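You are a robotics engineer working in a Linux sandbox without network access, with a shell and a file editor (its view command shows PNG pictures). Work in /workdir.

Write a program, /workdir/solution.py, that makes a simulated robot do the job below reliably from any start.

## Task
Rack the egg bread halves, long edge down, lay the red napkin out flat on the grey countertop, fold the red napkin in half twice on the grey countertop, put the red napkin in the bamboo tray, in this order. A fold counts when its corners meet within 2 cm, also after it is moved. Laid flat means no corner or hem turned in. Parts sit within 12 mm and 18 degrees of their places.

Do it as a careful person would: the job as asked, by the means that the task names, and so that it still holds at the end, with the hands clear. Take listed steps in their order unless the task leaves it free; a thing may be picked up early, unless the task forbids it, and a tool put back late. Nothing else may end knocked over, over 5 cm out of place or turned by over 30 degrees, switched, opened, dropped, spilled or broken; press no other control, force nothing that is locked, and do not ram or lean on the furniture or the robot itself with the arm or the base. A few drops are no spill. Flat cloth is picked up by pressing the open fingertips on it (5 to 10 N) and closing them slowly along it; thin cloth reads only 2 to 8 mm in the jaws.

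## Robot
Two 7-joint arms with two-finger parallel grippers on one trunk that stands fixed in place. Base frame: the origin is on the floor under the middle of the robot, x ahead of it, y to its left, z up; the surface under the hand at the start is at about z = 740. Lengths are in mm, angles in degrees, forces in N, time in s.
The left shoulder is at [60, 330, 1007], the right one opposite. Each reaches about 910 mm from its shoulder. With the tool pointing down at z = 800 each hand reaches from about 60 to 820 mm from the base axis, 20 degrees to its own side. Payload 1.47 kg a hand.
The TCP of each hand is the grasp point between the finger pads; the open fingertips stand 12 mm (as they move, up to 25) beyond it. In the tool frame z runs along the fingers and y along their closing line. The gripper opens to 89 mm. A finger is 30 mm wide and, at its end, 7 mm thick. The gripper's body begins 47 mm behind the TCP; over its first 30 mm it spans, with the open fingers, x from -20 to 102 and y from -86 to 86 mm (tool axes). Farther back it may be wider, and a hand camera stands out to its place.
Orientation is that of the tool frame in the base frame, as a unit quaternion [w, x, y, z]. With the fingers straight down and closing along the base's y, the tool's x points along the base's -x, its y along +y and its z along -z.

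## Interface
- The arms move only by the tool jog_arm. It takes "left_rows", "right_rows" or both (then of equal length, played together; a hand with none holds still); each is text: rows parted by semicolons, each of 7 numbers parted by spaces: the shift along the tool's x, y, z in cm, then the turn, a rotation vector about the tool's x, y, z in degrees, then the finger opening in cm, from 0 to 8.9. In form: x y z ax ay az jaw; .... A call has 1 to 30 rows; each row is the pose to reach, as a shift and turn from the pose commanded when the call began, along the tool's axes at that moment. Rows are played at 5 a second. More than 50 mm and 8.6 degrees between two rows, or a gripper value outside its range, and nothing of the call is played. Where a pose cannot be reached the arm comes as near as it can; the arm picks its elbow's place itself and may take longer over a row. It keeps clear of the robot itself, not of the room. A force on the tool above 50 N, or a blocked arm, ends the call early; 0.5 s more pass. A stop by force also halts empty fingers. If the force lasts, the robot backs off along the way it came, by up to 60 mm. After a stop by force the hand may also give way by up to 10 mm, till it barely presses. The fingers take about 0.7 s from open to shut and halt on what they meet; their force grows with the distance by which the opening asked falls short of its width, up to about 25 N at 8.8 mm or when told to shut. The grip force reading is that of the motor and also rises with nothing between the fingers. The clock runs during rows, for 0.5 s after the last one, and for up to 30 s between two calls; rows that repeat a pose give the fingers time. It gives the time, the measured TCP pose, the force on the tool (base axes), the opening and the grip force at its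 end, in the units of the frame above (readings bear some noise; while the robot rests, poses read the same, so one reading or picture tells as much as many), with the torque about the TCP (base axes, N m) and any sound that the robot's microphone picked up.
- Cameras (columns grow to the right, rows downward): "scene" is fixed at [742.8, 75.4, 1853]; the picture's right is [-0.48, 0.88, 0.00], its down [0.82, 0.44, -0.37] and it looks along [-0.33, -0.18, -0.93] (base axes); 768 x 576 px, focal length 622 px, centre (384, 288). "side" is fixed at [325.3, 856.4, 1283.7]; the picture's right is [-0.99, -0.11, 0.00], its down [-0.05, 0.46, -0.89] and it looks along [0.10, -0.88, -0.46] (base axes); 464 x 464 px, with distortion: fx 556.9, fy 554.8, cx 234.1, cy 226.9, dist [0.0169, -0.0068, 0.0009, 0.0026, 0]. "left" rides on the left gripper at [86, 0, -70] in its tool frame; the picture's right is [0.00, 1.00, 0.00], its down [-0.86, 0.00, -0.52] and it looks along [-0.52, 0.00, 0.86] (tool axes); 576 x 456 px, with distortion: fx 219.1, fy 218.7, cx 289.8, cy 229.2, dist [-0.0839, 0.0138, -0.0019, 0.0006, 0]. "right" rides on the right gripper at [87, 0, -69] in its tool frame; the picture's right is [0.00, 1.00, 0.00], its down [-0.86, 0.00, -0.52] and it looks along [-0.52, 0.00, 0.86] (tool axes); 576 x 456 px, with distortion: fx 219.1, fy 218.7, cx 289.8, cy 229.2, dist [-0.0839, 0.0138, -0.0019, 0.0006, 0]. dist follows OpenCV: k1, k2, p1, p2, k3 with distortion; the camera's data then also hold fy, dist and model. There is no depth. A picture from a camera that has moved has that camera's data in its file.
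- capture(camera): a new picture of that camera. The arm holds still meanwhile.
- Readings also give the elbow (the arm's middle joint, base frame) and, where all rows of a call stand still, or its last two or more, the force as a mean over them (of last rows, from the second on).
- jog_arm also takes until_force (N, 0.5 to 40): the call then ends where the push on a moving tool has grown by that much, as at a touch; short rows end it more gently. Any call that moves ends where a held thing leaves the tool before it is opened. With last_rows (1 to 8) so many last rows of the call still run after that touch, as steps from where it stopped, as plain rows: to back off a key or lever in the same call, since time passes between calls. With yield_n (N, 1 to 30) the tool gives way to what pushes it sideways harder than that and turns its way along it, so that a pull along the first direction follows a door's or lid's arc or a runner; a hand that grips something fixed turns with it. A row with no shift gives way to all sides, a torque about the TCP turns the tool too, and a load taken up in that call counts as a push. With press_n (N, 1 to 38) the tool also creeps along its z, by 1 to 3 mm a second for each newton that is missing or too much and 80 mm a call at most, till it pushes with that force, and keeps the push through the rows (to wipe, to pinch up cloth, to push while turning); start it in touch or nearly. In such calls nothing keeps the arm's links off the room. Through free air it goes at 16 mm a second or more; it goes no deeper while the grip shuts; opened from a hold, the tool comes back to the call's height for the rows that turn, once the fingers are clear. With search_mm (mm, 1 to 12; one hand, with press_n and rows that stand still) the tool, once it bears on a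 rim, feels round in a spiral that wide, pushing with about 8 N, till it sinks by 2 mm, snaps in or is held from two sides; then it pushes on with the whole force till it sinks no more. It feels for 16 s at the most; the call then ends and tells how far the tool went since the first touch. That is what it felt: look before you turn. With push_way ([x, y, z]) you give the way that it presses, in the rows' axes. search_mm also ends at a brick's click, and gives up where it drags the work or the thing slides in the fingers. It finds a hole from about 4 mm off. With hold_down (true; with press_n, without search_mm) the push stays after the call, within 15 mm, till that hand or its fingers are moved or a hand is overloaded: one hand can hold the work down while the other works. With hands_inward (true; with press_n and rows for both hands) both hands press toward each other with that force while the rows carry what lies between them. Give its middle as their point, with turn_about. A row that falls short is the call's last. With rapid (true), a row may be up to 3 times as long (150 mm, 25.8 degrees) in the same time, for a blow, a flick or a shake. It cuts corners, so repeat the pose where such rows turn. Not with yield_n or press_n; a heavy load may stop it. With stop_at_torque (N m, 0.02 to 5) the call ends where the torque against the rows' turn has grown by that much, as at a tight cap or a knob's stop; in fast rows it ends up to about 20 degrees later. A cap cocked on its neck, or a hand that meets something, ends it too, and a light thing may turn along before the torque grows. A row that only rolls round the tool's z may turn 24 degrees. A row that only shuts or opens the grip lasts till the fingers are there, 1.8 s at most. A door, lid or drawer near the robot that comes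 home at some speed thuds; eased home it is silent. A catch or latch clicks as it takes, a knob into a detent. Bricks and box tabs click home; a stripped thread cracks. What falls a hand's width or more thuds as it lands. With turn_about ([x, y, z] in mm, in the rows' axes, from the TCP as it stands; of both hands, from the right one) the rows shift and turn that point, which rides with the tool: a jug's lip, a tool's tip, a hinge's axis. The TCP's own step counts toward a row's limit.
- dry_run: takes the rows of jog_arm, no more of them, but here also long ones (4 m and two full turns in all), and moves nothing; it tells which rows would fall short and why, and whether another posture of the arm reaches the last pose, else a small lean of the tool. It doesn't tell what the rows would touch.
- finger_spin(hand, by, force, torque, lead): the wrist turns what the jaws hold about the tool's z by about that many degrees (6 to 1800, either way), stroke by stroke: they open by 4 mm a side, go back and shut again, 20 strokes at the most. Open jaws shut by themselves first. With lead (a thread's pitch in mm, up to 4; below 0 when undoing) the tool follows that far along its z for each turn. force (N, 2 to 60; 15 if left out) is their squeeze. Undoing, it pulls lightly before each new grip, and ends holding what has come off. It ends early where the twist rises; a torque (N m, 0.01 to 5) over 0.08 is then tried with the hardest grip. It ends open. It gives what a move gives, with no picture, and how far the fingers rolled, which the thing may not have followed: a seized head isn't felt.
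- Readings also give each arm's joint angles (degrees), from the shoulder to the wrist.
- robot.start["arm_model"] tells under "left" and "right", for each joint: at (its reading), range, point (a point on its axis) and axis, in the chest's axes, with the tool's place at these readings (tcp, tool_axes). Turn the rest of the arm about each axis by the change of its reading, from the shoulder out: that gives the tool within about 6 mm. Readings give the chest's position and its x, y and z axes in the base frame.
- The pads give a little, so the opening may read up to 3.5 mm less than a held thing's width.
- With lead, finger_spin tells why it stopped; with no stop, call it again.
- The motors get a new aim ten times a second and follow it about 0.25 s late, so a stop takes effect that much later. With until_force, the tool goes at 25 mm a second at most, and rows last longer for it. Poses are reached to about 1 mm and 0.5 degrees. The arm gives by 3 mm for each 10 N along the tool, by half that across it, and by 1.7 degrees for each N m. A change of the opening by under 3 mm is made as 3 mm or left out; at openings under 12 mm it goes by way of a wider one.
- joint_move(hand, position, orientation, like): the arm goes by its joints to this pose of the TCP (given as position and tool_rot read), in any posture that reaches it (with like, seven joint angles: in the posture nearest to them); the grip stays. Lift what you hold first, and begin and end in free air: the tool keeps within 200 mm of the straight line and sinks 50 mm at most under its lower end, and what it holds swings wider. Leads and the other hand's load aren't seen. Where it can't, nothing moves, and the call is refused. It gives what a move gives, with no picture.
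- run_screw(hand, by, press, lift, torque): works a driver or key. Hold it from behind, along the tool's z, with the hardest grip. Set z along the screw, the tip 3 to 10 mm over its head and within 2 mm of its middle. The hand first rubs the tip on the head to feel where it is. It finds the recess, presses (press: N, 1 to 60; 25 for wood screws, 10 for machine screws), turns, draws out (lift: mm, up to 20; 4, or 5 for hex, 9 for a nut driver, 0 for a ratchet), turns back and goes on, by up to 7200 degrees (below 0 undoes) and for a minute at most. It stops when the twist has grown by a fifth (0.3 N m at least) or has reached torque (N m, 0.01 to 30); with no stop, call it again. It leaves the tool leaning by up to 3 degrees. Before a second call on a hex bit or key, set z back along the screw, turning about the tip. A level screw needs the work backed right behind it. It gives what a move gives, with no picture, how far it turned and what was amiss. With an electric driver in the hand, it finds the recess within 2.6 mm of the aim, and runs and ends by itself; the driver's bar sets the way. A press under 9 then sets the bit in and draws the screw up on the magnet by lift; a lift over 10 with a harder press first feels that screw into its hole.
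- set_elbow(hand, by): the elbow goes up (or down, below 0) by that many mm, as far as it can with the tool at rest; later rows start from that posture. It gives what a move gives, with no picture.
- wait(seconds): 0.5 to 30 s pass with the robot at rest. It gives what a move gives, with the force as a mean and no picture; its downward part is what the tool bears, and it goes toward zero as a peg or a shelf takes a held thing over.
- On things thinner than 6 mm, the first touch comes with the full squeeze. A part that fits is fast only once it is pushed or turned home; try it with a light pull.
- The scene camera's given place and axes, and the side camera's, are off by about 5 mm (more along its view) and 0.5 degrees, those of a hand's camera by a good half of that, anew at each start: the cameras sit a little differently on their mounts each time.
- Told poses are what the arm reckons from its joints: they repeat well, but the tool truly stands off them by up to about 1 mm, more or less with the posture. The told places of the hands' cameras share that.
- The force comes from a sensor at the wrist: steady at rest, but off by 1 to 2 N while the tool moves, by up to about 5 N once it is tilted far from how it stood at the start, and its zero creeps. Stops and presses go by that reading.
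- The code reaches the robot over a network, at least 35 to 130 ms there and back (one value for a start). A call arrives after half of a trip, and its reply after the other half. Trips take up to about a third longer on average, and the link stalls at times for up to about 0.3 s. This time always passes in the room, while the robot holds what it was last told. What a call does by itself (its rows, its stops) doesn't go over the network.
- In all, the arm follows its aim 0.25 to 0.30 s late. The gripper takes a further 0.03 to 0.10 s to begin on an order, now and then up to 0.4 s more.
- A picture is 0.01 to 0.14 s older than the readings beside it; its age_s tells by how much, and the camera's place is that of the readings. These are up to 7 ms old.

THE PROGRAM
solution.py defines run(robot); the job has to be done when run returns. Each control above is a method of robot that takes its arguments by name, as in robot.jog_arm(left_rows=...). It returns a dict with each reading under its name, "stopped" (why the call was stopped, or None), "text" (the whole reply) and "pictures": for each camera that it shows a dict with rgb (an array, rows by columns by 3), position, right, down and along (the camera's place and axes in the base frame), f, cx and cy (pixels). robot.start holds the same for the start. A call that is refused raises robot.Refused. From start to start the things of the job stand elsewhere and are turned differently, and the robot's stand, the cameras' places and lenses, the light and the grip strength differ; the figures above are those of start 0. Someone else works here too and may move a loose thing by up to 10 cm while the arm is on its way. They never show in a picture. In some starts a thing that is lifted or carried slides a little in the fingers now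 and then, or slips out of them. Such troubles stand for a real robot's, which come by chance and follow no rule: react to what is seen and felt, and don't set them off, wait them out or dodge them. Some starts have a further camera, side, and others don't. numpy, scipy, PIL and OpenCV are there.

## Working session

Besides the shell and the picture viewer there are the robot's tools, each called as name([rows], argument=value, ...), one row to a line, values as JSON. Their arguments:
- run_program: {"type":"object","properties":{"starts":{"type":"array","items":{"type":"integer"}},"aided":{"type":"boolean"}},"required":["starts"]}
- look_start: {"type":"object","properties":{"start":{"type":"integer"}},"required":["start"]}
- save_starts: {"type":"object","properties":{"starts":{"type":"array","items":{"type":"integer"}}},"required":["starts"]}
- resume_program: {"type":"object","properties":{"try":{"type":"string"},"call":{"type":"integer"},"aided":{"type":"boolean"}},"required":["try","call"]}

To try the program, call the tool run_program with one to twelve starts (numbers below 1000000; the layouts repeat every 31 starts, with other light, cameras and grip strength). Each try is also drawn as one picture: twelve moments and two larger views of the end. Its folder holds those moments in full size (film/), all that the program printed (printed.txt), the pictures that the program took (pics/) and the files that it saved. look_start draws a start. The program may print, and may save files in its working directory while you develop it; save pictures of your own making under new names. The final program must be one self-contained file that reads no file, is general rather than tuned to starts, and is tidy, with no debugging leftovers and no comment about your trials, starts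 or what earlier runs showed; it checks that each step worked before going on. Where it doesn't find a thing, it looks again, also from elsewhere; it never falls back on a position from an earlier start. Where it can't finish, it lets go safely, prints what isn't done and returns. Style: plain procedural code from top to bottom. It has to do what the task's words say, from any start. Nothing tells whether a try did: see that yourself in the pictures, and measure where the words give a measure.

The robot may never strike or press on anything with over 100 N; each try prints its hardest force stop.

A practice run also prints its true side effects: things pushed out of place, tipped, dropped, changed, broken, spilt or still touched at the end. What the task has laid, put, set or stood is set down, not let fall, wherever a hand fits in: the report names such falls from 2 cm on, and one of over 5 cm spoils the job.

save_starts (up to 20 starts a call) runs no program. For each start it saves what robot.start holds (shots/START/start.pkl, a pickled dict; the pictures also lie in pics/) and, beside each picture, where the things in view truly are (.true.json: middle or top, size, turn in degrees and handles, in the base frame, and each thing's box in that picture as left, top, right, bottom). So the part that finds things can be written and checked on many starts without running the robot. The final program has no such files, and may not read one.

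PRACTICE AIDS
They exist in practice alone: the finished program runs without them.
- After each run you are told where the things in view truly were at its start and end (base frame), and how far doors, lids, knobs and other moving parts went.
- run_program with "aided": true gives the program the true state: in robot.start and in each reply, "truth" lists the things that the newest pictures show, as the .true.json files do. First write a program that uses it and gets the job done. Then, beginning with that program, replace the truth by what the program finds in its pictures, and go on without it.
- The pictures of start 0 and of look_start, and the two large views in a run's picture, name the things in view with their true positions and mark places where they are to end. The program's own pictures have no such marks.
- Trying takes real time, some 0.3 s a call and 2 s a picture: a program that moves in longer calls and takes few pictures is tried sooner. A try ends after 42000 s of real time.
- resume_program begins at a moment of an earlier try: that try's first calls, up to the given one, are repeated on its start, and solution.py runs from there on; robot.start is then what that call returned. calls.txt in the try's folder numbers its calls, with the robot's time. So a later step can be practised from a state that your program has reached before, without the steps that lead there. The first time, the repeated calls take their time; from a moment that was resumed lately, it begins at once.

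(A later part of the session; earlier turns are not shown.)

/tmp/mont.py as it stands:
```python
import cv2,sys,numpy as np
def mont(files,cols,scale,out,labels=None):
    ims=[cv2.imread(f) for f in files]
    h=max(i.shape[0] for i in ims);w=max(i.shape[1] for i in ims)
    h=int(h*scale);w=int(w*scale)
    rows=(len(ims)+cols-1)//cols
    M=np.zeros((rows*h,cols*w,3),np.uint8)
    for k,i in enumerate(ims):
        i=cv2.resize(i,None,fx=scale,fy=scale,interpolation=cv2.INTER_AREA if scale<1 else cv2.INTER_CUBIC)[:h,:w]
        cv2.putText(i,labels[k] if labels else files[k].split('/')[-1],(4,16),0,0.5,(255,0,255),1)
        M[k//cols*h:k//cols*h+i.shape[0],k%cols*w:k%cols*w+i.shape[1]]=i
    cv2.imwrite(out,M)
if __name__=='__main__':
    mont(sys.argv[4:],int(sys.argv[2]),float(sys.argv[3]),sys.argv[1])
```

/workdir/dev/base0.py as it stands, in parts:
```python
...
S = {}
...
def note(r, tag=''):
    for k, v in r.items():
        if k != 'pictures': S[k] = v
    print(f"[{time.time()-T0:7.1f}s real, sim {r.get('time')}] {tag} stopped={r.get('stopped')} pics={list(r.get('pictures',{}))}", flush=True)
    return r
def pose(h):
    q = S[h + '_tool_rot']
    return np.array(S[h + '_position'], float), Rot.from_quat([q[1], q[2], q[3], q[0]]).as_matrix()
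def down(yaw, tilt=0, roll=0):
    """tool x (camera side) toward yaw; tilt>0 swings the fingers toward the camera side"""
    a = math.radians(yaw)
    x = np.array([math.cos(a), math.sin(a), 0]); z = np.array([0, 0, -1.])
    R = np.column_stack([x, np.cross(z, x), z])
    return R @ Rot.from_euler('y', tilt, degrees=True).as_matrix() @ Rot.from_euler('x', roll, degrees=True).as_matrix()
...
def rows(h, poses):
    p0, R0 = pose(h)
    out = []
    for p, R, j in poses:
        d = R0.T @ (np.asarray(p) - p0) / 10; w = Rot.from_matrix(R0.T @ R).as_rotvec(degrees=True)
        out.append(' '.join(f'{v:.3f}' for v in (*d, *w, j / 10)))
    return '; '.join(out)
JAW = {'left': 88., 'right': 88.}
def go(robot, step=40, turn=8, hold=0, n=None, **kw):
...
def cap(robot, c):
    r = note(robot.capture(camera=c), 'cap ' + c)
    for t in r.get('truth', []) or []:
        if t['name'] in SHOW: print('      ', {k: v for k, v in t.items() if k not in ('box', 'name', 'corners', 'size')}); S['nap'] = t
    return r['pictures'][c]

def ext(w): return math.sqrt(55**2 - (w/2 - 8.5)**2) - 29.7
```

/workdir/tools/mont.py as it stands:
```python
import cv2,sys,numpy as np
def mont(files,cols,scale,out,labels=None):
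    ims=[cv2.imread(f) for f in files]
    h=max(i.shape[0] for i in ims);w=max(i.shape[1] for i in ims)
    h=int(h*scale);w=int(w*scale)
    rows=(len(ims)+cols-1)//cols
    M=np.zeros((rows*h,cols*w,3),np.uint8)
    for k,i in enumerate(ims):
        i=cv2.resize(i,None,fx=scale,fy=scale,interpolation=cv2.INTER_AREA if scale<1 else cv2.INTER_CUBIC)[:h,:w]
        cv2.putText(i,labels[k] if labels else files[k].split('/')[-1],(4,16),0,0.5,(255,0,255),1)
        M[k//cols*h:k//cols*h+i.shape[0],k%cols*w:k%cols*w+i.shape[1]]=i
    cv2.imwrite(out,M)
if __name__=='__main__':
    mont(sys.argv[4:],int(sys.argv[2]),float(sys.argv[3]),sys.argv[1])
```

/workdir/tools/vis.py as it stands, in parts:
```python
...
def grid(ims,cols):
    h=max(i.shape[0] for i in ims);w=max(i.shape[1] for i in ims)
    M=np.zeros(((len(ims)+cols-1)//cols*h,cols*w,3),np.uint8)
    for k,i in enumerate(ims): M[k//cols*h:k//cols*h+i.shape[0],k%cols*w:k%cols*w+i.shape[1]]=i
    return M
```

```bash
cd /workdir; cat > tools/m.sh <<'E'
#!/bin/bash
# m.sh run cols scale [glob]
cd /workdir/runs/$1*/pics; python3 /workdir/tools/mont.py /workdir/view/a.png $2 $3 $(ls ${4:-*.png} | grep png | grep -v ^000)
E
chmod +x tools/m.sh; grep -vE "^(chest|left_(elbow|joint|tool)|right_(elbow|joint|tool))" runs/005_start0/printed.txt | cut -c1-250 | head -70; tools/m.sh 005 4 0.65
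```

```text
[    0.1s real, sim 0.0] start stopped=None pics=['scene', 'right', 'left', 'side']
[    6.4s real, sim 3.4] jm right stopped=None pics=[]
     right [579.3, -121.1, 899.5] q [32.6, 21.2, -12.3, 101.2, 5.2, 58.3, 33.5]
[   15.2s real, sim 7.8] jm left stopped=None pics=[]
     left [505.5, 96.9, 899.5] q [43.9, 10.8, -17.2, 115.8, 4.2, 53.9, 39.5]
[   21.4s real, sim 9.7] jog ['left', 'right'] 5 stopped=None pics=[]
     left [506.0, 96.9, 770.0] err [0.3 0.2 0. ] F [0.4, 0.2, 0.4] jaw 39.2 0.1 q [41.2, 24.9, -13.7, 120.5, 9.5, 35.9, 36.0]
     right [579.3, -121.1, 769.8] err [ 0.1 -0.1 -0.2] F [-0.4, -0.1, -0.3] jaw 40.0 0.0 q [30.8, 33.0, -9.8, 106.5, 8.2, 41.2, 31.5]
[   22.9s real, sim None] cap left stopped=None pics=['left']
       {'centre': [486.0, -54.0, 755.0], 'top_z': 796.0, 'own_corners': [[443.0, -83.0, 741.0], [381.0, -41.0, 755.0], [501.0, 114.0, 741.0], [588.0, -142.0, 741.0]], 'lies_open': 0.37}
[   24.0s real, sim None] cap right stopped=None pics=['right']
       {'centre': [486.0, -54.0, 755.0], 'top_z': 796.0, 'own_corners': [[443.0, -83.0, 741.0], [381.0, -41.0, 755.0], [501.0, 114.0, 741.0], [588.0, -142.0, 741.0]], 'lies_open': 0.37}
[   35.4s real, sim 12.1] jog ['left', 'right'] 1 stopped=None pics=[]
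     left [506.9, 95.1, 764.3] err [ 0.9 -1.8 -5.7] F [-0.8, -0.5, 6.6] jaw 40.0 1.4 q [40.7, 25.7, -13.1, 120.6, 10.3, 34.5, 35.3]
     right [580.6, -119.7, 764.2] err [ 1.3  1.4 -5.6] F [-1.3, 0.7, 7.0] jaw 40.8 1.0 q [30.5, 33.7, -9.3, 106.7, 8.6, 40.0, 31.1]
time: 12.1
left_position: [506.9, 95.1, 764.3]
left_force: [-0.8, -0.5, 6.6]
left_mean force: [-0.44, -0.17, 4.47]
left_torque: [-0.21, 0.03, -0.02]
left_opening: 40.0
left_grasp_force: 1.4
right_position: [580.6, -119.7, 764.2]
right_force: [-1.3, 0.7, 7.0]
right_mean force: [-0.88, 0.46, 4.5]
right_torque: [0.17, -0.03, 0.04]
right_opening: 40.8
right_grasp_force: 1.0
left joints allow a turn about the tool's z of: [260.0, -170.0]
right joints allow a turn about the tool's z of: [170.0, -250.0]
[  102.6s real, sim 22.0] jog ['left', 'right'] 10 stopped=None pics=[]
     left [507.6, 95.2, 765.2] err [0.7 0.1 0.9] F [0.0, 0.5, 8.4] jaw 0.0 20.5 q [40.9, 25.6, -13.3, 120.6, 10.0, 34.4, 35.7]
     right [581.2, -119.8, 765.4] err [ 0.6 -0.1  1.2] F [-0.3, 0.2, 7.3] jaw 2.0 24.8 q [30.9, 33.7, -9.7, 106.4, 8.1, 40.2, 31.6]
time: 22.0
left_position: [507.6, 95.2, 765.2]
left_force: [0.0, 0.5, 8.4]
left_mean force: [0.22, -0.44, 7.01]
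left_torque: [-0.09, 0.15, -0.01]
left_opening: 0.0
left_grasp_force: 20.5
right_position: [581.2, -119.8, 765.4]
right_force: [-0.3, 0.2, 7.3]
right_mean force: [-0.27, 0.73, 7.29]
right_torque: [0.06, 0.01, 0.01]
right_opening: 2.0
right_grasp_force: 24.8
left joints allow a turn about the tool's z of: [260.0, -170.0]
right joints allow a turn about the tool's z of: [170.0, -250.0]
[  105.6s real, sim None] cap left stopped=None pics=['left']
       {'centre': [487.0, -51.0, 753.0], 'top_z': 793.0, 'own_corners': [[443.0, -83.0, 741.0], [381.0, -42.0, 754.0], [508.0, 95.0, 740.0], [593.0, -123.0, 742.0]], 'lies_open': 0.38}
[  108.2s real, sim None] cap right stopped=None pics=['right']
       {'centre': [487.0, -51.0, 753.0], 'top_z': 793.0, 'own_corners': [[443.0, -83.0, 741.0], [381.0, -42.0, 754.0], [508.0, 95.0, 740.0], [593.0, -123.0, 742.0]], 'lies_open': 0.38}
[  110.6s real, sim None] cap side stopped=None pics=['side']
       {'centre': [487.0, -51.0, 753.0], 'top_z': 793.0, 'own_corners': [[443.0, -83.0, 741.0], [381.0, -42.0, 754.0], [508.0, 95.0, 740.0], [593.0, -123.0, 742.0]], 'lies_open': 0.38}
[  124.6s real, sim 24.0] jog ['left', 'right'] 4 stopped=None pics=[]
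     left [503.9, 98.8, 814.8] err [-1.8  2.1 -5.2] F [-0.4, 0.3, -0.3] jaw 0.0 20.6 q [41.8, 19.0, -14.8, 120.2, 7.0, 42.2, 37.6]
     right [576.7, -122.5, 815.0] err [-2.5 -1.5 -5. ] F [-0.1, 0.1, -0.2] jaw 2.0 24.7 q [31.2, 27.9, -10.4, 106.1, 6.9, 47.1, 32.2]
[  126.8s real, sim None] cap left stopped=None pics=['left']
       {'centre': [486.0, -54.0, 756.0], 'top_z': 807.0, 'own_corners': [[443.0, -83.0, 741.0], [381.0, -43.0, 754.0], [512.0, 119.0, 741.0], [588.0, -125.0, 791.0]], 'lies_open': 0.38}
[  129.4s real, sim None] cap right stopped=None pics=['right']
       {'centre': [486.0, -54.0, 756.0], 'top_z': 807.0, 'own_corners': [[443.0, -83.0, 741.0], [381.0, -43.0, 754.0], [512.0, 119.0, 741.0], [588.0, -125.0, 791.0]], 'lies_open': 0.38}
[  131.9s real, sim None] cap side stopped=None pics=['side']
       {'centre': [486.0, -54.0, 756.0], 'top_z': 807.0, 'own_corners': [[443.0, -83.0, 741.0], [381.0, -43.0, 754.0], [512.0, 119.0, 741.0], [589.0, -125.0, 791.0]], 'lies_open': 0.38}
[  161.3s real, sim 28.1] jog ['left', 'right'] 14 stopped=None pics=[]
     left [558.5, 199.7, 1120.4] err [-1.5 -0.3  0.4] F [-0.1, 0.6, -0.3] jaw 0.0 20.9 q [31.1, 9.2, -18.7, 81.1, 2.9, 90.1, 12.8]
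     right [559.2, -59.2, 1120.9] err [-0.8  0.8  0.9] F [-0.1, -0.2, -0.1] jaw 2.0 25.1 q [33.0, 21.9, -6.6, 63.1, 2.3, 95.1, 27.3]
[  164.0s real, sim None] cap scene stopped=None pics=['scene']
       {'centre': [525.0, -52.0, 895.0], 'top_z': 1112.0, 'own_corners': [[555.0, -60.0, 834.0], [433.0, 26.0, 741.0], [577.0, -104.0, 800.0], [571.0, -60.0, 1097.0]], 'lies_open': 0.19}
[  166.2s real, sim None] cap side stopped=None pics=['side']
       {'centre': [524.0, -53.0, 895.0], 'top_z': 1112.0, 'own_corners': [[554.0, -64.0, 833.0], [433.0, 27.0, 741.0], [579.0, -105.0, 800.0], [571.0, -60.0, 1097.0]], 'lies_open': 0.19}
```

View /workdir/view/a.png

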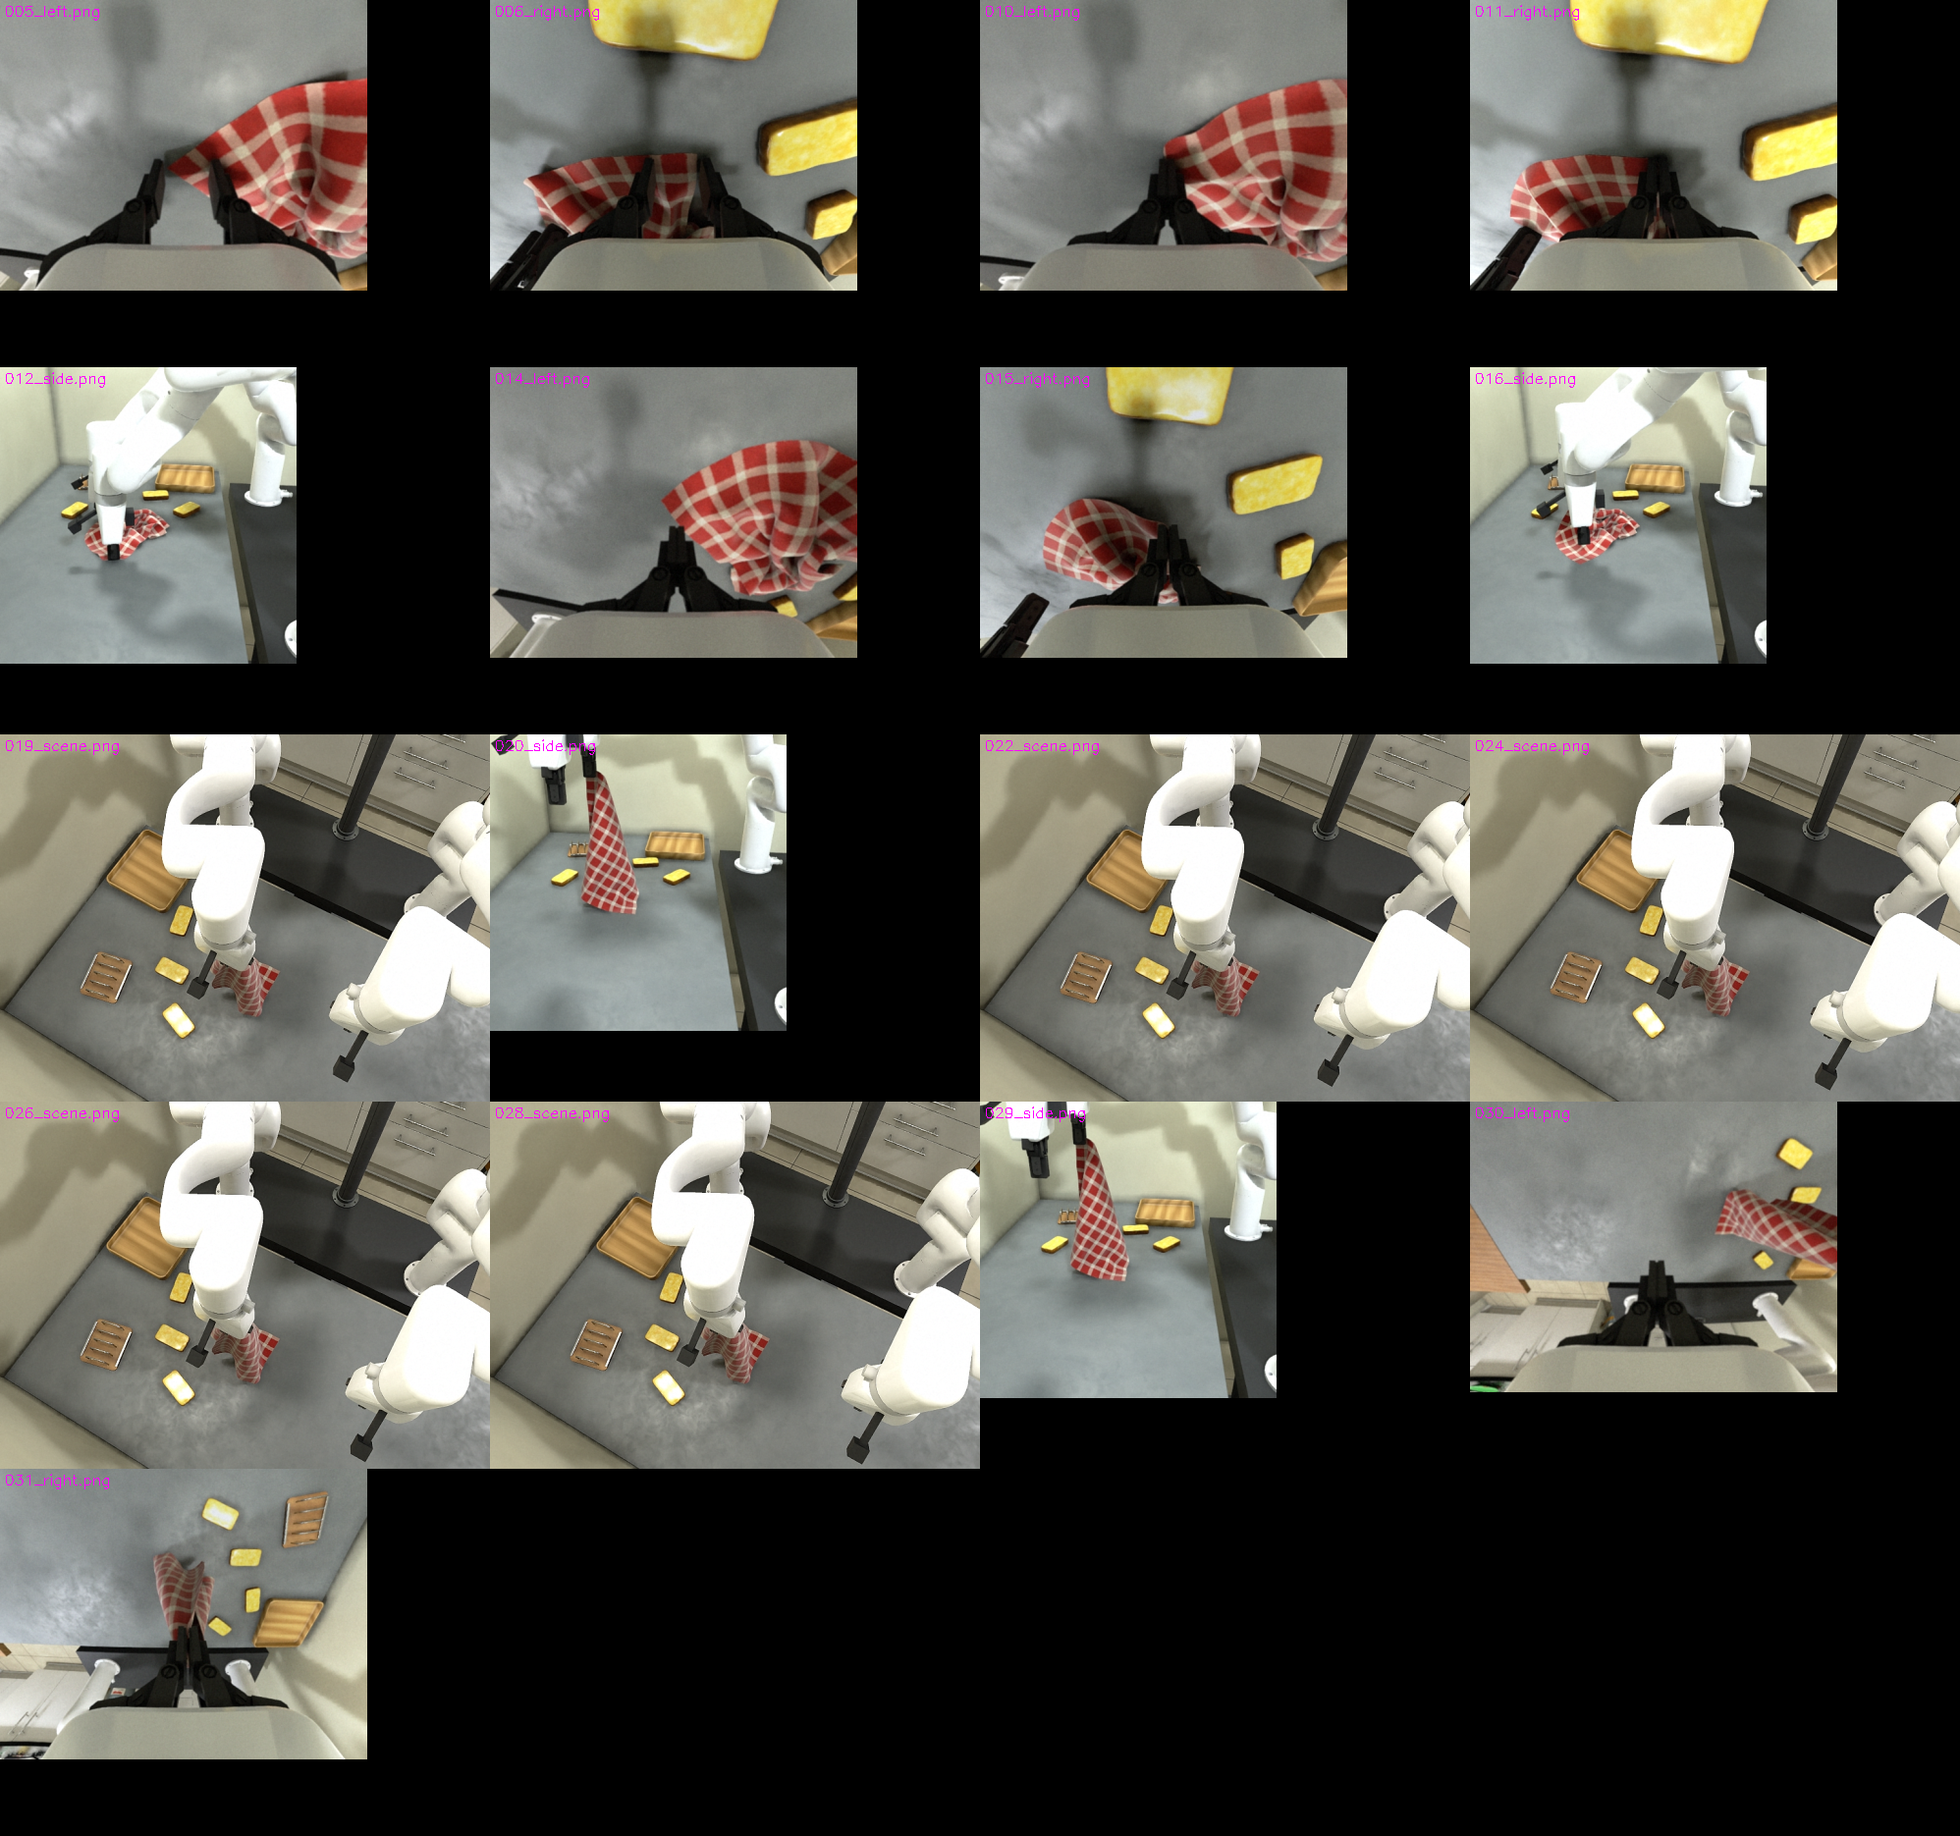

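```bash
cd /workdir; python3 - <<'E'
import sys; sys.path.insert(0,'/workdir/tools')
from vis import *
d='/workdir/runs/005_start0/pics/'
ims=[cv2.resize(cv2.imread(d+f)[170:350,170:410],None,fx=2.5,fy=2.5,interpolation=cv2.INTER_CUBIC) for f in ('005_left.png','010_left.png','014_left.png','006_right.png','011_right.png','015_right.png')]
cv2.imwrite('/workdir/view/a.png',grid(ims,3))
E
```

```text
(no output)
```

View /workdir/view/a.png

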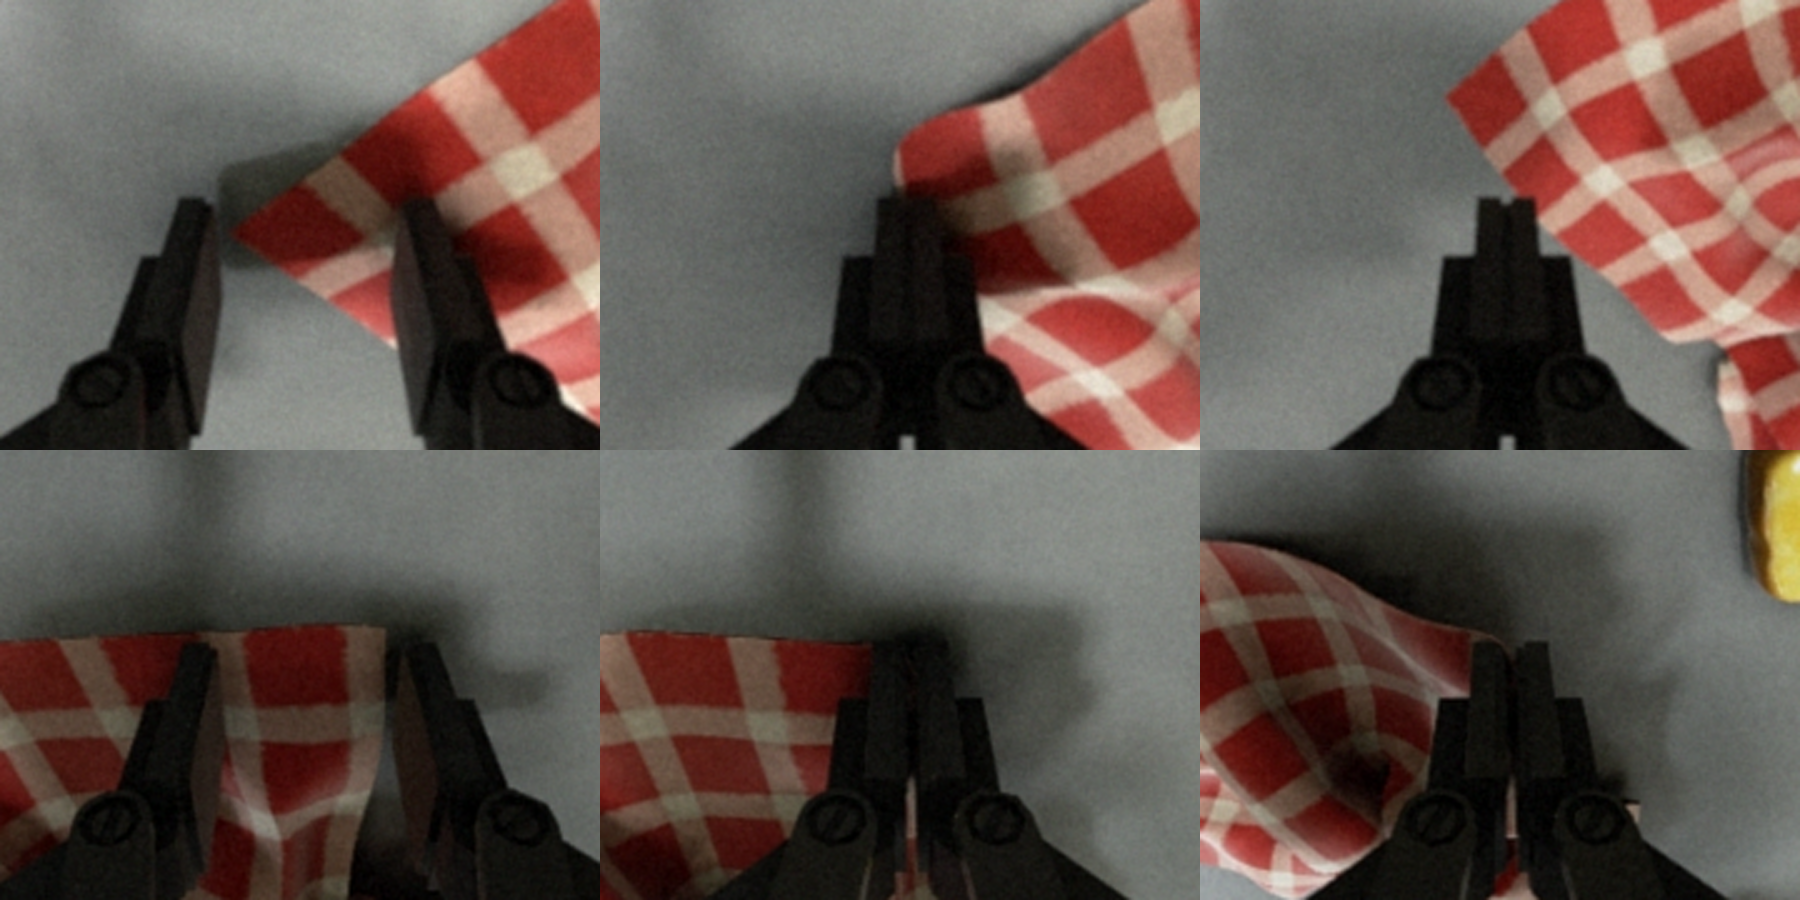

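```bash
cd /workdir; cat >> dev/base0.py <<'E'
def pinch(robot, spots, w=40, f=7, n=4, z=740):
    """spots: {hand: (xy, yaw)}"""
    go(robot, **{h: ([*p, z + ext(w) + 3], down(a), w) for h, (p, a) in spots.items()}, step=30)
    go(robot, **{h: (None, None, w) for h in spots}, hold=3, press_n=f)
    go(robot, **{h: (None, None, 0) for h in spots}, n=n, hold=0, press_n=f)
    print('  PINCH', {h: S[h + '_opening'] for h in spots})
E
cat > dev/e2.py <<'E'
def run(robot):
    note(robot.start, 'start')
    e1 = np.array([.79, -.61]); e2 = np.array([-.37, -.93])
    A = np.array([501, 114]) + 22 * e1 + 15 * e2
    B = np.array([588, -142]) + 18 * np.array([.21, .98]) + 13 * np.array([-.97, .26])
    go(robot, left=([*A, 850], down(52), 40), right=([*B, 850], down(-15), 40))
    pinch(robot, {'left': (A, 52), 'right': (B, -15)})
    cap(robot, 'left'); cap(robot, 'right')
    go(robot, left=([600, 170, 1120], down(0)), right=([600, -60, 1120], down(0)), step=35)
    cap(robot, 'scene'); cap(robot, 'side')
    for d in range(7):
        go(robot, left=([600, 180 + 10 * d, 1120], down(0)), right=([600, -60, 1120], down(0)), hold=2)
        if S['left_force'][1] < -1.5: break
    cap(robot, 'scene'); cap(robot, 'side'); cap(robot, 'left'); cap(robot, 'right')
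E
cat dev/base0.py dev/e2.py > solution.py; head -5 runs/005_start0/calls.txt
```

```text
1 3.4 s joint_move
2 7.8 s joint_move
3 9.7 s jog_arm
4 9.8 s capture
5 9.9 s capture
```

resume_program(try="005_start0", call=2, aided=true)

```text
start 0: the program ran to its end; ended at 31 s after 18 calls; force stops 0; side effects: napkin is still touched; picture: runs/006_start0/film.png
truly, at the start (base frame, mm): toast rack middle [685.0, -398.0, 761.0], turned -78.0 degrees; egg bread half middle [324.0, -199.0, 748.0], turned 51.0 degrees; egg bread half middle [438.0, -300.0, 748.0], turned 13.0 degrees; egg bread half middle [690.0, -153.0, 748.0], turned -110.0 degrees; egg bread half middle [582.0, -242.0, 748.0], turned -88.0 degrees; red napkin middle [486.0, -54.0, 755.0], its own corners [[443.0, -83.0, 741.0], [381.0, -41.0, 755.0], [501.0, 114.0, 741.0], [588.0, -142.0, 741.0]], 37% lying open; grey countertop top [548.0, 153.0, 740.0], turned 90.0 degrees; napkin tray top [336.0, -463.0, 745.0], turned -91.0 degrees; bamboo tray middle [336.0, -463.0, 755.0], turned -91.0 degrees
truly, at the end (base frame, mm): toast rack middle [685.0, -398.0, 761.0], turned -78.0 degrees; egg bread half middle [324.0, -199.0, 748.0], turned 51.0 degrees; egg bread half middle [438.0, -300.0, 748.0], turned 13.0 degrees; egg bread half middle [690.0, -153.0, 748.0], turned -110.0 degrees; egg bread half middle [582.0, -242.0, 748.0], turned -88.0 degrees; red napkin middle [571.0, 78.0, 978.0], its own corners [[583.0, -82.0, 823.0], [556.0, 234.0, 818.0], [619.0, 223.0, 1072.0], [612.0, -60.0, 1097.0]], 15% lying open; grey countertop top [548.0, 153.0, 740.0], turned 90.0 degrees; napkin tray top [336.0, -463.0, 745.0], turned -91.0 degrees
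, 20.2, -15.3, 66.1, 5.3, 94.3, 12.3]
     right [600.0, -59.8, 1119.6] err [ 0.   0.2 -0.4] F [-0.1, 0.0, -0.3] jaw 2.0 13.3 q [29.6, 35.6, -6.6, 41.6, 3.8, 103.3, 25.1]
[  204.7s real, sim 25.9] jog ['left', 'right'] 1 stopped=None pics=[]
     left [600.2, 189.6, 1120.3] err [ 0.2 -0.4  0.3] F [0.4, 0.2, 0.0] jaw 1.6 6.8 q [25.8, 19.6, -15.5, 67.1, 5.2, 93.9, 11.5]
     right [600.0, -60.0, 1120.3] err [0.  0.  0.3] F [-0.3, -0.1, -0.4] jaw 2.0 13.0 q [29.7, 34.2, -6.6, 43.9, 3.7, 101.8, 24.9]
[  214.8s real, sim 27.2] jog ['left', 'right'] 1 stopped=None pics=[]
     left [599.8, 199.4, 1120.2] err [-0.2 -0.6  0.2] F [0.5, 0.0, 0.0] jaw 1.6 7.2 q [25.3, 19.3, -15.8, 67.5, 4.8, 94.2, 10.7]
     right [600.0, -59.9, 1120.3] err [0.  0.1 0.3] F [-0.3, -0.1, -0.3] jaw 2.0 13.0 q [29.8, 34.3, -6.6, 43.8, 3.7, 101.8, 24.9]
[  224.3s real, sim 28.5] jog ['left', 'right'] 1 stopped=None pics=[]
     left [600.1, 210.4, 1119.5] err [ 0.1  0.4 -0.5] F [0.0, 0.1, -0.3] jaw 1.6 7.5 q [24.5, 18.3, -16.1, 69.1, 5.0, 93.2, 9.5]
     right [599.9, -60.0, 1119.4] err [-0.1  0.  -0.6] F [-0.2, 0.2, -0.3] jaw 2.0 12.8 q [29.7, 35.1, -6.6, 42.4, 3.8, 102.9, 25.4]
[  234.4s real, sim 29.8] jog ['left', 'right'] 1 stopped=None pics=[]
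     left [600.0, 219.6, 1119.9] err [ 0.  -0.4 -0.1] F [0.5, -1.9, -0.3] jaw 2.0 7.7 q [23.8, 17.7, -16.3, 69.8, 5.0, 93.1, 8.6]
     right [599.5, -59.5, 1120.5] err [-0.5  0.5  0.5] F [-0.3, 1.7, -0.3] jaw 2.0 12.6 q [29.5, 34.1, -6.4, 44.1, 4.2, 101.7, 24.9]
[  236.8s real, sim None] cap scene stopped=None pics=['scene']
       {'centre': [571.0, 78.0, 978.0], 'top_z': 1112.0, 'own_corners': [[585.0, -82.0, 823.0], [557.0, 234.0, 818.0], [618.0, 224.0, 1070.0], [612.0, -60.0, 1097.0]], 'lies_open': 0.15}
[  238.9s real, sim None] cap side stopped=None pics=['side']
       {'centre': [571.0, 78.0, 978.0], 'top_z': 1112.0, 'own_corners': [[584.0, -82.0, 823.0], [556.0, 233.0, 818.0], [619.0, 223.0, 1071.0], [612.0, -60.0, 1097.0]], 'lies_open': 0.15}
[  241.0s real, sim None] cap left stopped=None pics=['left']
       {'centre': [571.0, 78.0, 978.0], 'top_z': 1112.0, 'own_corners': [[584.0, -82.0, 823.0], [555.0, 233.0, 818.0], [619.0, 223.0, 1072.0], [612.0, -60.0, 1097.0]], 'lies_open': 0.15}
[  243.2s real, sim None] cap right stopped=None pics=['right']
       {'centre': [571.0, 78.0, 978.0], 'top_z': 1112.0, 'own_corners': [[583.0, -82.0, 823.0], [556.0, 233.0, 818.0], [619.0, 223.0, 1072.0], [612.0, -60.0, 1097.0]], 'lies_open': 0.15}
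```

```bash
cd /workdir; head -24 runs/006_start0/printed.txt | cut -c1-200; cat runs/006_start0/calls.txt | tr '\n' ';'; tools/m.sh 006 4 0.7
```

```text
[   19.9s real, sim 7.8] start stopped=None pics=[]
[   25.6s real, sim 9.5] jog ['left', 'right'] 5 stopped=None pics=[]
     left [513.0, 86.8, 850.2] err [0.2 0.2 0.2] F [0.6, 0.5, 0.2] jaw 39.6 0.0 q [46.8, 17.7, -19.6, 115.8, 7.6, 48.0, 75.0]
     right [578.9, -121.7, 849.6] err [-0.3 -0.7 -0.4] F [-0.3, 0.3, -0.3] jaw 40.0 0.0 q [32.0, 24.6, -11.4, 105.0, 6.3, 50.8, 32.8]
[   31.3s real, sim 10.8] jog ['left', 'right'] 3 stopped=None pics=[]
     left [513.0, 86.4, 767.1] err [ 0.2 -0.2  0. ] F [0.0, -0.3, -0.2] jaw 39.6 0.0 q [44.1, 27.0, -16.2, 118.3, 12.7, 36.1, 71.3]
     right [579.6, -121.1, 767.7] err [ 0.4 -0.1  0.6] F [0.1, 0.4, -0.1] jaw 40.0 0.0 q [30.8, 33.1, -9.6, 106.8, 8.2, 40.7, 31.1]
[   41.3s real, sim 12.3] jog ['left', 'right'] 1 stopped=None pics=[]
     left [514.4, 85.8, 764.9] err [ 1.4 -0.6 -2.2] F [-1.0, 1.1, 8.2] jaw 40.0 1.9 q [44.1, 27.6, -16.2, 117.8, 12.8, 36.0, 71.3]
     right [580.2, -119.6, 764.1] err [ 0.6  1.5 -3.6] F [-1.3, 0.6, 6.1] jaw 40.8 0.8 q [30.5, 33.6, -9.3, 106.8, 8.5, 39.8, 30.7]
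[  129.3s real, sim 19.6] jog ['left', 'right'] 4 stopped=None pics=[]
     left [514.5, 85.2, 765.7] err [ 0.1 -0.6  0.8] F [0.5, 0.1, 6.4] jaw 1.6 7.2 q [44.0, 27.4, -16.0, 118.1, 13.0, 35.6, 71.2]
     right [581.2, -119.9, 765.4] err [ 1.  -0.3  1.3] F [-0.6, -0.1, 7.1] jaw 2.0 12.4 q [30.9, 33.6, -9.7, 106.6, 8.0, 40.1, 31.4]
  PINCH {'left': 1.6, 'right': 2.0}
[  133.1s real, sim None] cap left stopped=None pics=['left']
       {'centre': [486.0, -53.0, 754.0], 'top_z': 793.0, 'own_corners': [[443.0, -83.0, 741.0], [381.0, -43.0, 754.0], [514.0, 104.0, 740.0], [593.0, -123.0, 742.0]], 'lies_open': 0.35}
[  136.9s real, sim None] cap right stopped=None pics=['right']
       {'centre': [486.0, -53.0, 754.0], 'top_z': 793.0, 'own_corners': [[443.0, -83.0, 741.0], [381.0, -43.0, 754.0], [514.0, 104.0, 740.0], [593.0, -123.0, 742.0]], 'lies_open': 0.35}
[  177.7s real, sim 22.9] jog ['left', 'right'] 11 stopped=None pics=[]
     left [599.5, 168.8, 1115.1] err [-0.5 -1.2 -4.9] F [0.5, 0.2, -0.4] jaw 1.6 7.0 q [27.4, 20.8, -15.0, 66.1, 5.1, 93.9, 13.5]
     right [601.3, -61.1, 1115.1] err [ 1.3 -1.1 -4.9] F [-0.1, -0.2, -0.4] jaw 2.0 13.2 q [29.4, 34.7, -6.6, 43.9, 4.2, 101.9, 25.3]
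[  181.2s real, sim None] cap scene stopped=None pics=['scene']
       {'centre': [566.0, 53.0, 964.0], 'top_z': 1107.0, 'own_corners': [[611.0, -100.0, 824.0], [564.0, 212.0, 816.0], [621.0, 170.0, 1077.0], [613.0, -61.0, 1092.0]], 'lies_open': 0.19}
[  183.6s real, sim None] cap side stopped=None pics=['side']
1 3.4 s joint_move;2 7.8 s joint_move;3 9.5 s jog_arm;4 10.8 s jog_arm;5 12.3 s jog_arm;6 19.6 s jog_arm;7 19.8 s capture;8 19.9 s capture;9 22.9 s jog_arm;10 23.0 s capture;11 23.2 s capture;12 24.5 s jog_arm;13 25.9 s jog_arm;14 27.2 s jog_arm;15 28.5 s jog_arm;16 29.8 s jog_arm;17 30.0 s capture;18 30.1 s capture;19 30.3 s capture;20 30.4 s capture;
```

View /workdir/view/a.png

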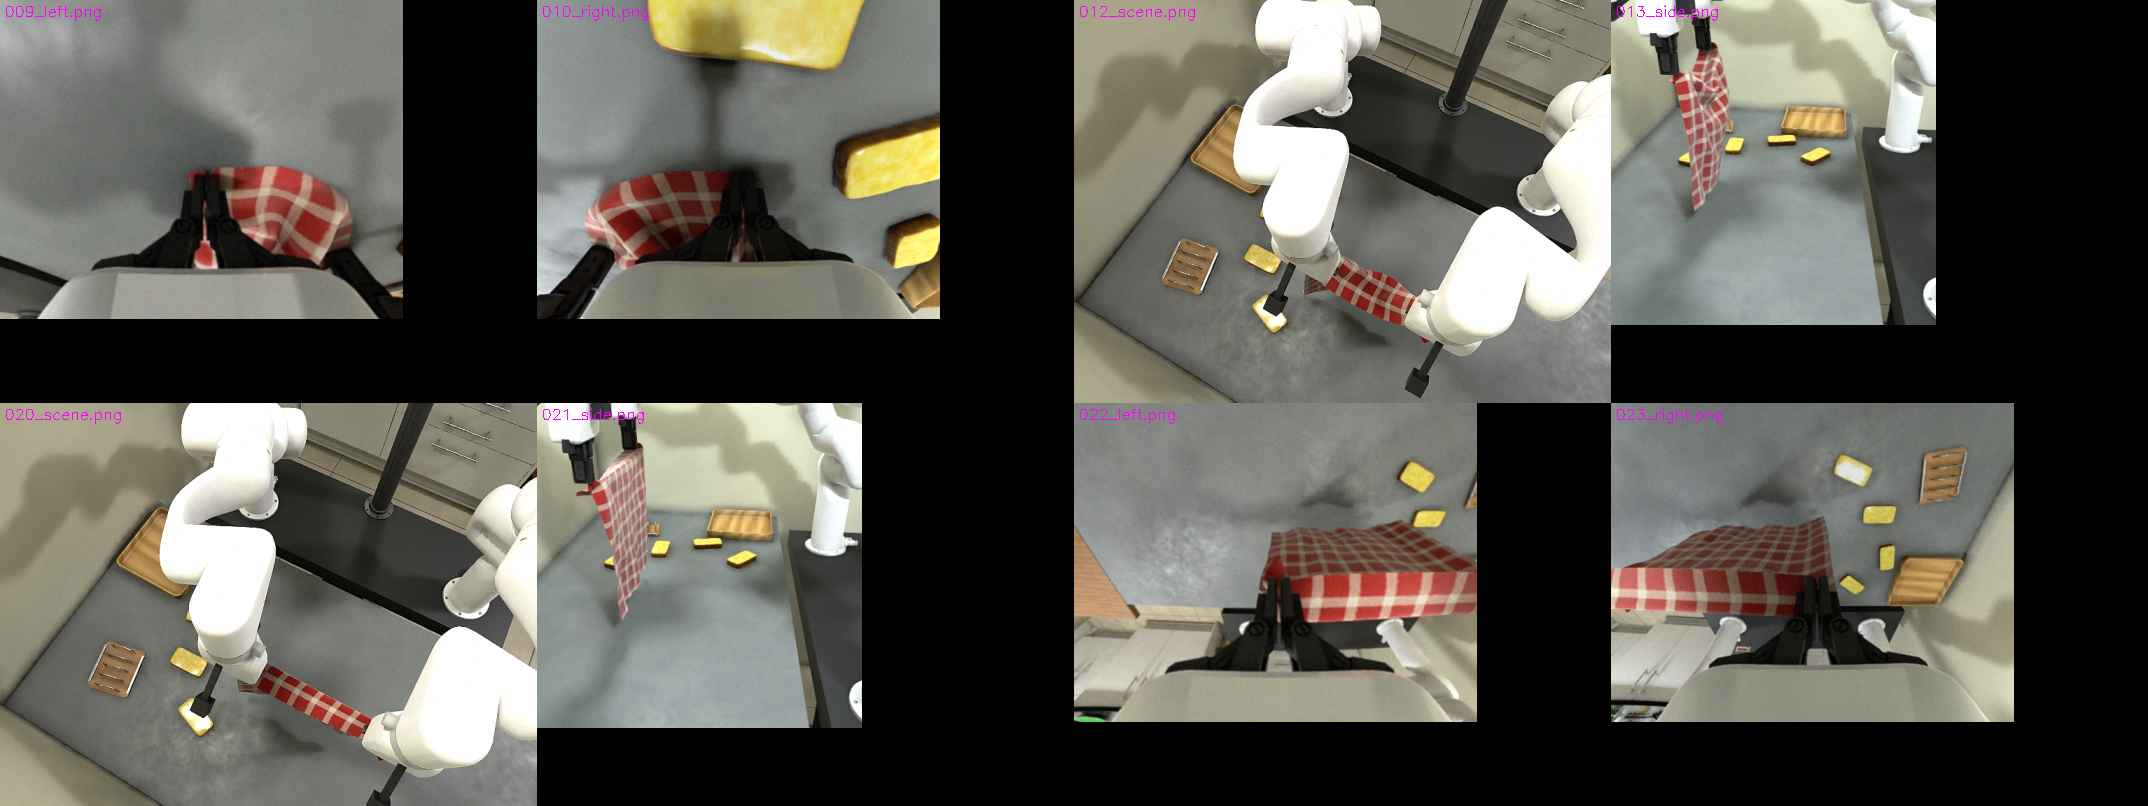

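```bash
cd /workdir; cat >> dev/base0.py <<'E'
def path(robot, seq, **kw):
    """seq: {hand: [(p, R, jaw), ...]}"""
    N = len(next(iter(seq.values())))
    for i in range(0, N, 30):
        r = note(robot.jog_arm(**{h + '_rows': rows(h, s[i:i + 30]) for h, s in seq.items()}, **kw), f'path {list(seq)} {N}')
        if r['stopped']: break
    for h in seq:
        JAW[h] = seq[h][-1][2]
        print('    ', h, S[h + '_position'], 'err', np.round(pose(h)[0] - seq[h][-1][0], 1), 'F', S[h + '_force'], 'jaw', S[h + '_opening'], S[h + '_grasp_force'])
def resume(robot):
    note(robot.start, 'start')
    if 'left_position' not in S: note(robot.wait(seconds=0.5))
    for h in JAW: JAW[h] = 0 if S[h + '_opening'] < 9 else S[h + '_opening']
E
cat > dev/e3.py <<'E'
def run(robot):
    resume(robot)
    yl, yr = 238, -38
    go(robot, left=([270, yl, 1070], down(0)), right=([270, yr, 1070], down(0)), step=30, hold=2)
    cap(robot, 'side')
    xs = np.linspace(270, 650, 17)[1:]; zs = np.linspace(1070, 775, 17)[1:]
    path(robot, {'left': [([x, yl, z], down(0), 0) for x, z in zip(xs, zs)], 'right': [([x, yr, z], down(0), 0) for x, z in zip(xs, zs)]})
    cap(robot, 'side'); cap(robot, 'scene')
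    go(robot, left=([680, yl, 768], down(0)), right=([680, yr, 768], down(0)), step=15)
    cap(robot, 'left'); cap(robot, 'right')
    go(robot, left=([680, yl + 18, 768], down(0), 45), right=([680, yr - 18, 768], down(0), 45), n=4)
    cap(robot, 'left'); cap(robot, 'right')
    go(robot, left=([680, yl + 18, 850], down(0)), right=([680, yr - 18, 850], down(0)))
    cap(robot, 'left'); cap(robot, 'right')
    go(robot, left=([480, 400, 950], down(0)), right=([480, -220, 950], down(0)))
    cap(robot, 'scene'); cap(robot, 'side')
E
cat dev/base0.py dev/e3.py > solution.py
```

```text
(no output)
```

resume_program(try="006_start0", call=16, aided=true)

```text
start 0: the program ran to its end; ended at 46 s after 17 calls; force stops 0; side effects: none; picture: runs/007_start0/film.png
truly, at the start (base frame, mm): toast rack middle [685.0, -398.0, 761.0], turned -78.0 degrees; egg bread half middle [324.0, -199.0, 748.0], turned 51.0 degrees; egg bread half middle [438.0, -300.0, 748.0], turned 13.0 degrees; egg bread half middle [690.0, -153.0, 748.0], turned -110.0 degrees; egg bread half middle [582.0, -242.0, 748.0], turned -88.0 degrees; red napkin middle [486.0, -54.0, 755.0], its own corners [[443.0, -83.0, 741.0], [381.0, -41.0, 755.0], [501.0, 114.0, 741.0], [588.0, -142.0, 741.0]], 37% lying open; grey countertop top [548.0, 153.0, 740.0], turned 90.0 degrees; napkin tray top [336.0, -463.0, 745.0], turned -91.0 degrees; bamboo tray middle [336.0, -463.0, 755.0], turned -91.0 degrees
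truly, at the end (base frame, mm): toast rack middle [685.0, -398.0, 761.0], turned -78.0 degrees; egg bread half middle [324.0, -199.0, 748.0], turned 51.0 degrees; egg bread half middle [438.0, -300.0, 748.0], turned 13.0 degrees; egg bread half middle [690.0, -153.0, 748.0], turned -110.0 degrees; egg bread half middle [582.0, -242.0, 748.0], turned -88.0 degrees; red napkin middle [532.0, 100.0, 741.0], its own corners [[366.0, -62.0, 752.0], [373.0, 267.0, 741.0], [706.0, 250.0, 745.0], [692.0, -57.0, 742.0]], 95% lying open; grey countertop top [548.0, 153.0, 740.0], turned 90.0 degrees; napkin tray top [336.0, -463.0, 745.0], turned -91.0 degrees; bamboo tray middle [336.0, -463.0, 755.0], turned -91.0 degrees
'lies_open': 0.93}
[  415.4s real, sim 40.8] jog ['left', 'right'] 4 stopped=None pics=[]
     left [679.9, 255.7, 768.7] err [-0.1 -0.3  0.7] F [0.4, 0.6, 0.4] jaw 45.6 0.0 q [18.4, 44.7, -14.8, 87.5, 13.5, 49.7, -1.1]
     right [680.3, -55.6, 768.9] err [0.3 0.4 0.9] F [-0.3, 0.2, -0.1] jaw 45.2 0.0 q [26.0, 55.4, -3.4, 66.5, 3.1, 58.3, 22.3]
[  417.8s real, sim None] cap left stopped=None pics=['left']
       {'centre': [532.0, 99.0, 741.0], 'top_z': 755.0, 'own_corners': [[366.0, -62.0, 752.0], [373.0, 267.0, 741.0], [705.0, 240.0, 746.0], [692.0, -57.0, 742.0]], 'lies_open': 0.94}
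[  420.1s real, sim None] cap right stopped=None pics=['right']
       {'centre': [532.0, 99.0, 741.0], 'top_z': 755.0, 'own_corners': [[366.0, -62.0, 752.0], [373.0, 267.0, 741.0], [705.0, 240.0, 746.0], [692.0, -57.0, 742.0]], 'lies_open': 0.94}
[  429.6s real, sim 42.6] jog ['left', 'right'] 3 stopped=None pics=[]
     left [679.8, 256.0, 849.8] err [-0.2  0.  -0.2] F [0.3, 0.3, 0.1] jaw 45.6 0.0 q [18.9, 37.5, -16.0, 85.1, 11.1, 58.9, 0.3]
     right [679.3, -55.8, 850.3] err [-0.7  0.2  0.3] F [-0.4, 0.2, 0.0] jaw 45.2 0.1 q [26.0, 48.8, -3.4, 64.4, 2.7, 66.5, 22.5]
[  431.0s real, sim None] cap left stopped=None pics=['left']
       {'centre': [532.0, 100.0, 741.0], 'top_z': 754.0, 'own_corners': [[366.0, -62.0, 752.0], [373.0, 267.0, 741.0], [706.0, 250.0, 745.0], [692.0, -57.0, 742.0]], 'lies_open': 0.95}
[  432.2s real, sim None] cap right stopped=None pics=['right']
       {'centre': [532.0, 100.0, 741.0], 'top_z': 754.0, 'own_corners': [[366.0, -62.0, 752.0], [373.0, 267.0, 741.0], [706.0, 250.0, 745.0], [692.0, -57.0, 742.0]], 'lies_open': 0.95}
[  441.0s real, sim 45.3] jog ['left', 'right'] 7 stopped=None pics=[]
     left [480.0, 400.4, 949.4] err [ 0.   0.4 -0.6] F [0.2, 0.3, 0.0] jaw 45.6 0.0 q [15.1, -7.8, -23.7, 127.8, -3.7, 59.5, -6.6]
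     right [480.4, -220.6, 949.7] err [ 0.4 -0.6 -0.3] F [-0.1, 0.1, -0.1] jaw 45.2 0.1 q [24.2, -5.6, -9.3, 126.0, -1.1, 59.6, 15.4]
[  442.5s real, sim None] cap scene stopped=None pics=['scene']
       {'centre': [532.0, 100.0, 741.0], 'top_z': 754.0, 'own_corners': [[366.0, -62.0, 752.0], [373.0, 267.0, 741.0], [706.0, 250.0, 745.0], [692.0, -57.0, 742.0]], 'lies_open': 0.95}
[  443.6s real, sim None] cap side stopped=None pics=['side']
       {'centre': [532.0, 100.0, 741.0], 'top_z': 754.0, 'own_corners': [[366.0, -62.0, 752.0], [373.0, 267.0, 741.0], [706.0, 250.0, 745.0], [692.0, -57.0, 742.0]], 'lies_open': 0.95}
```

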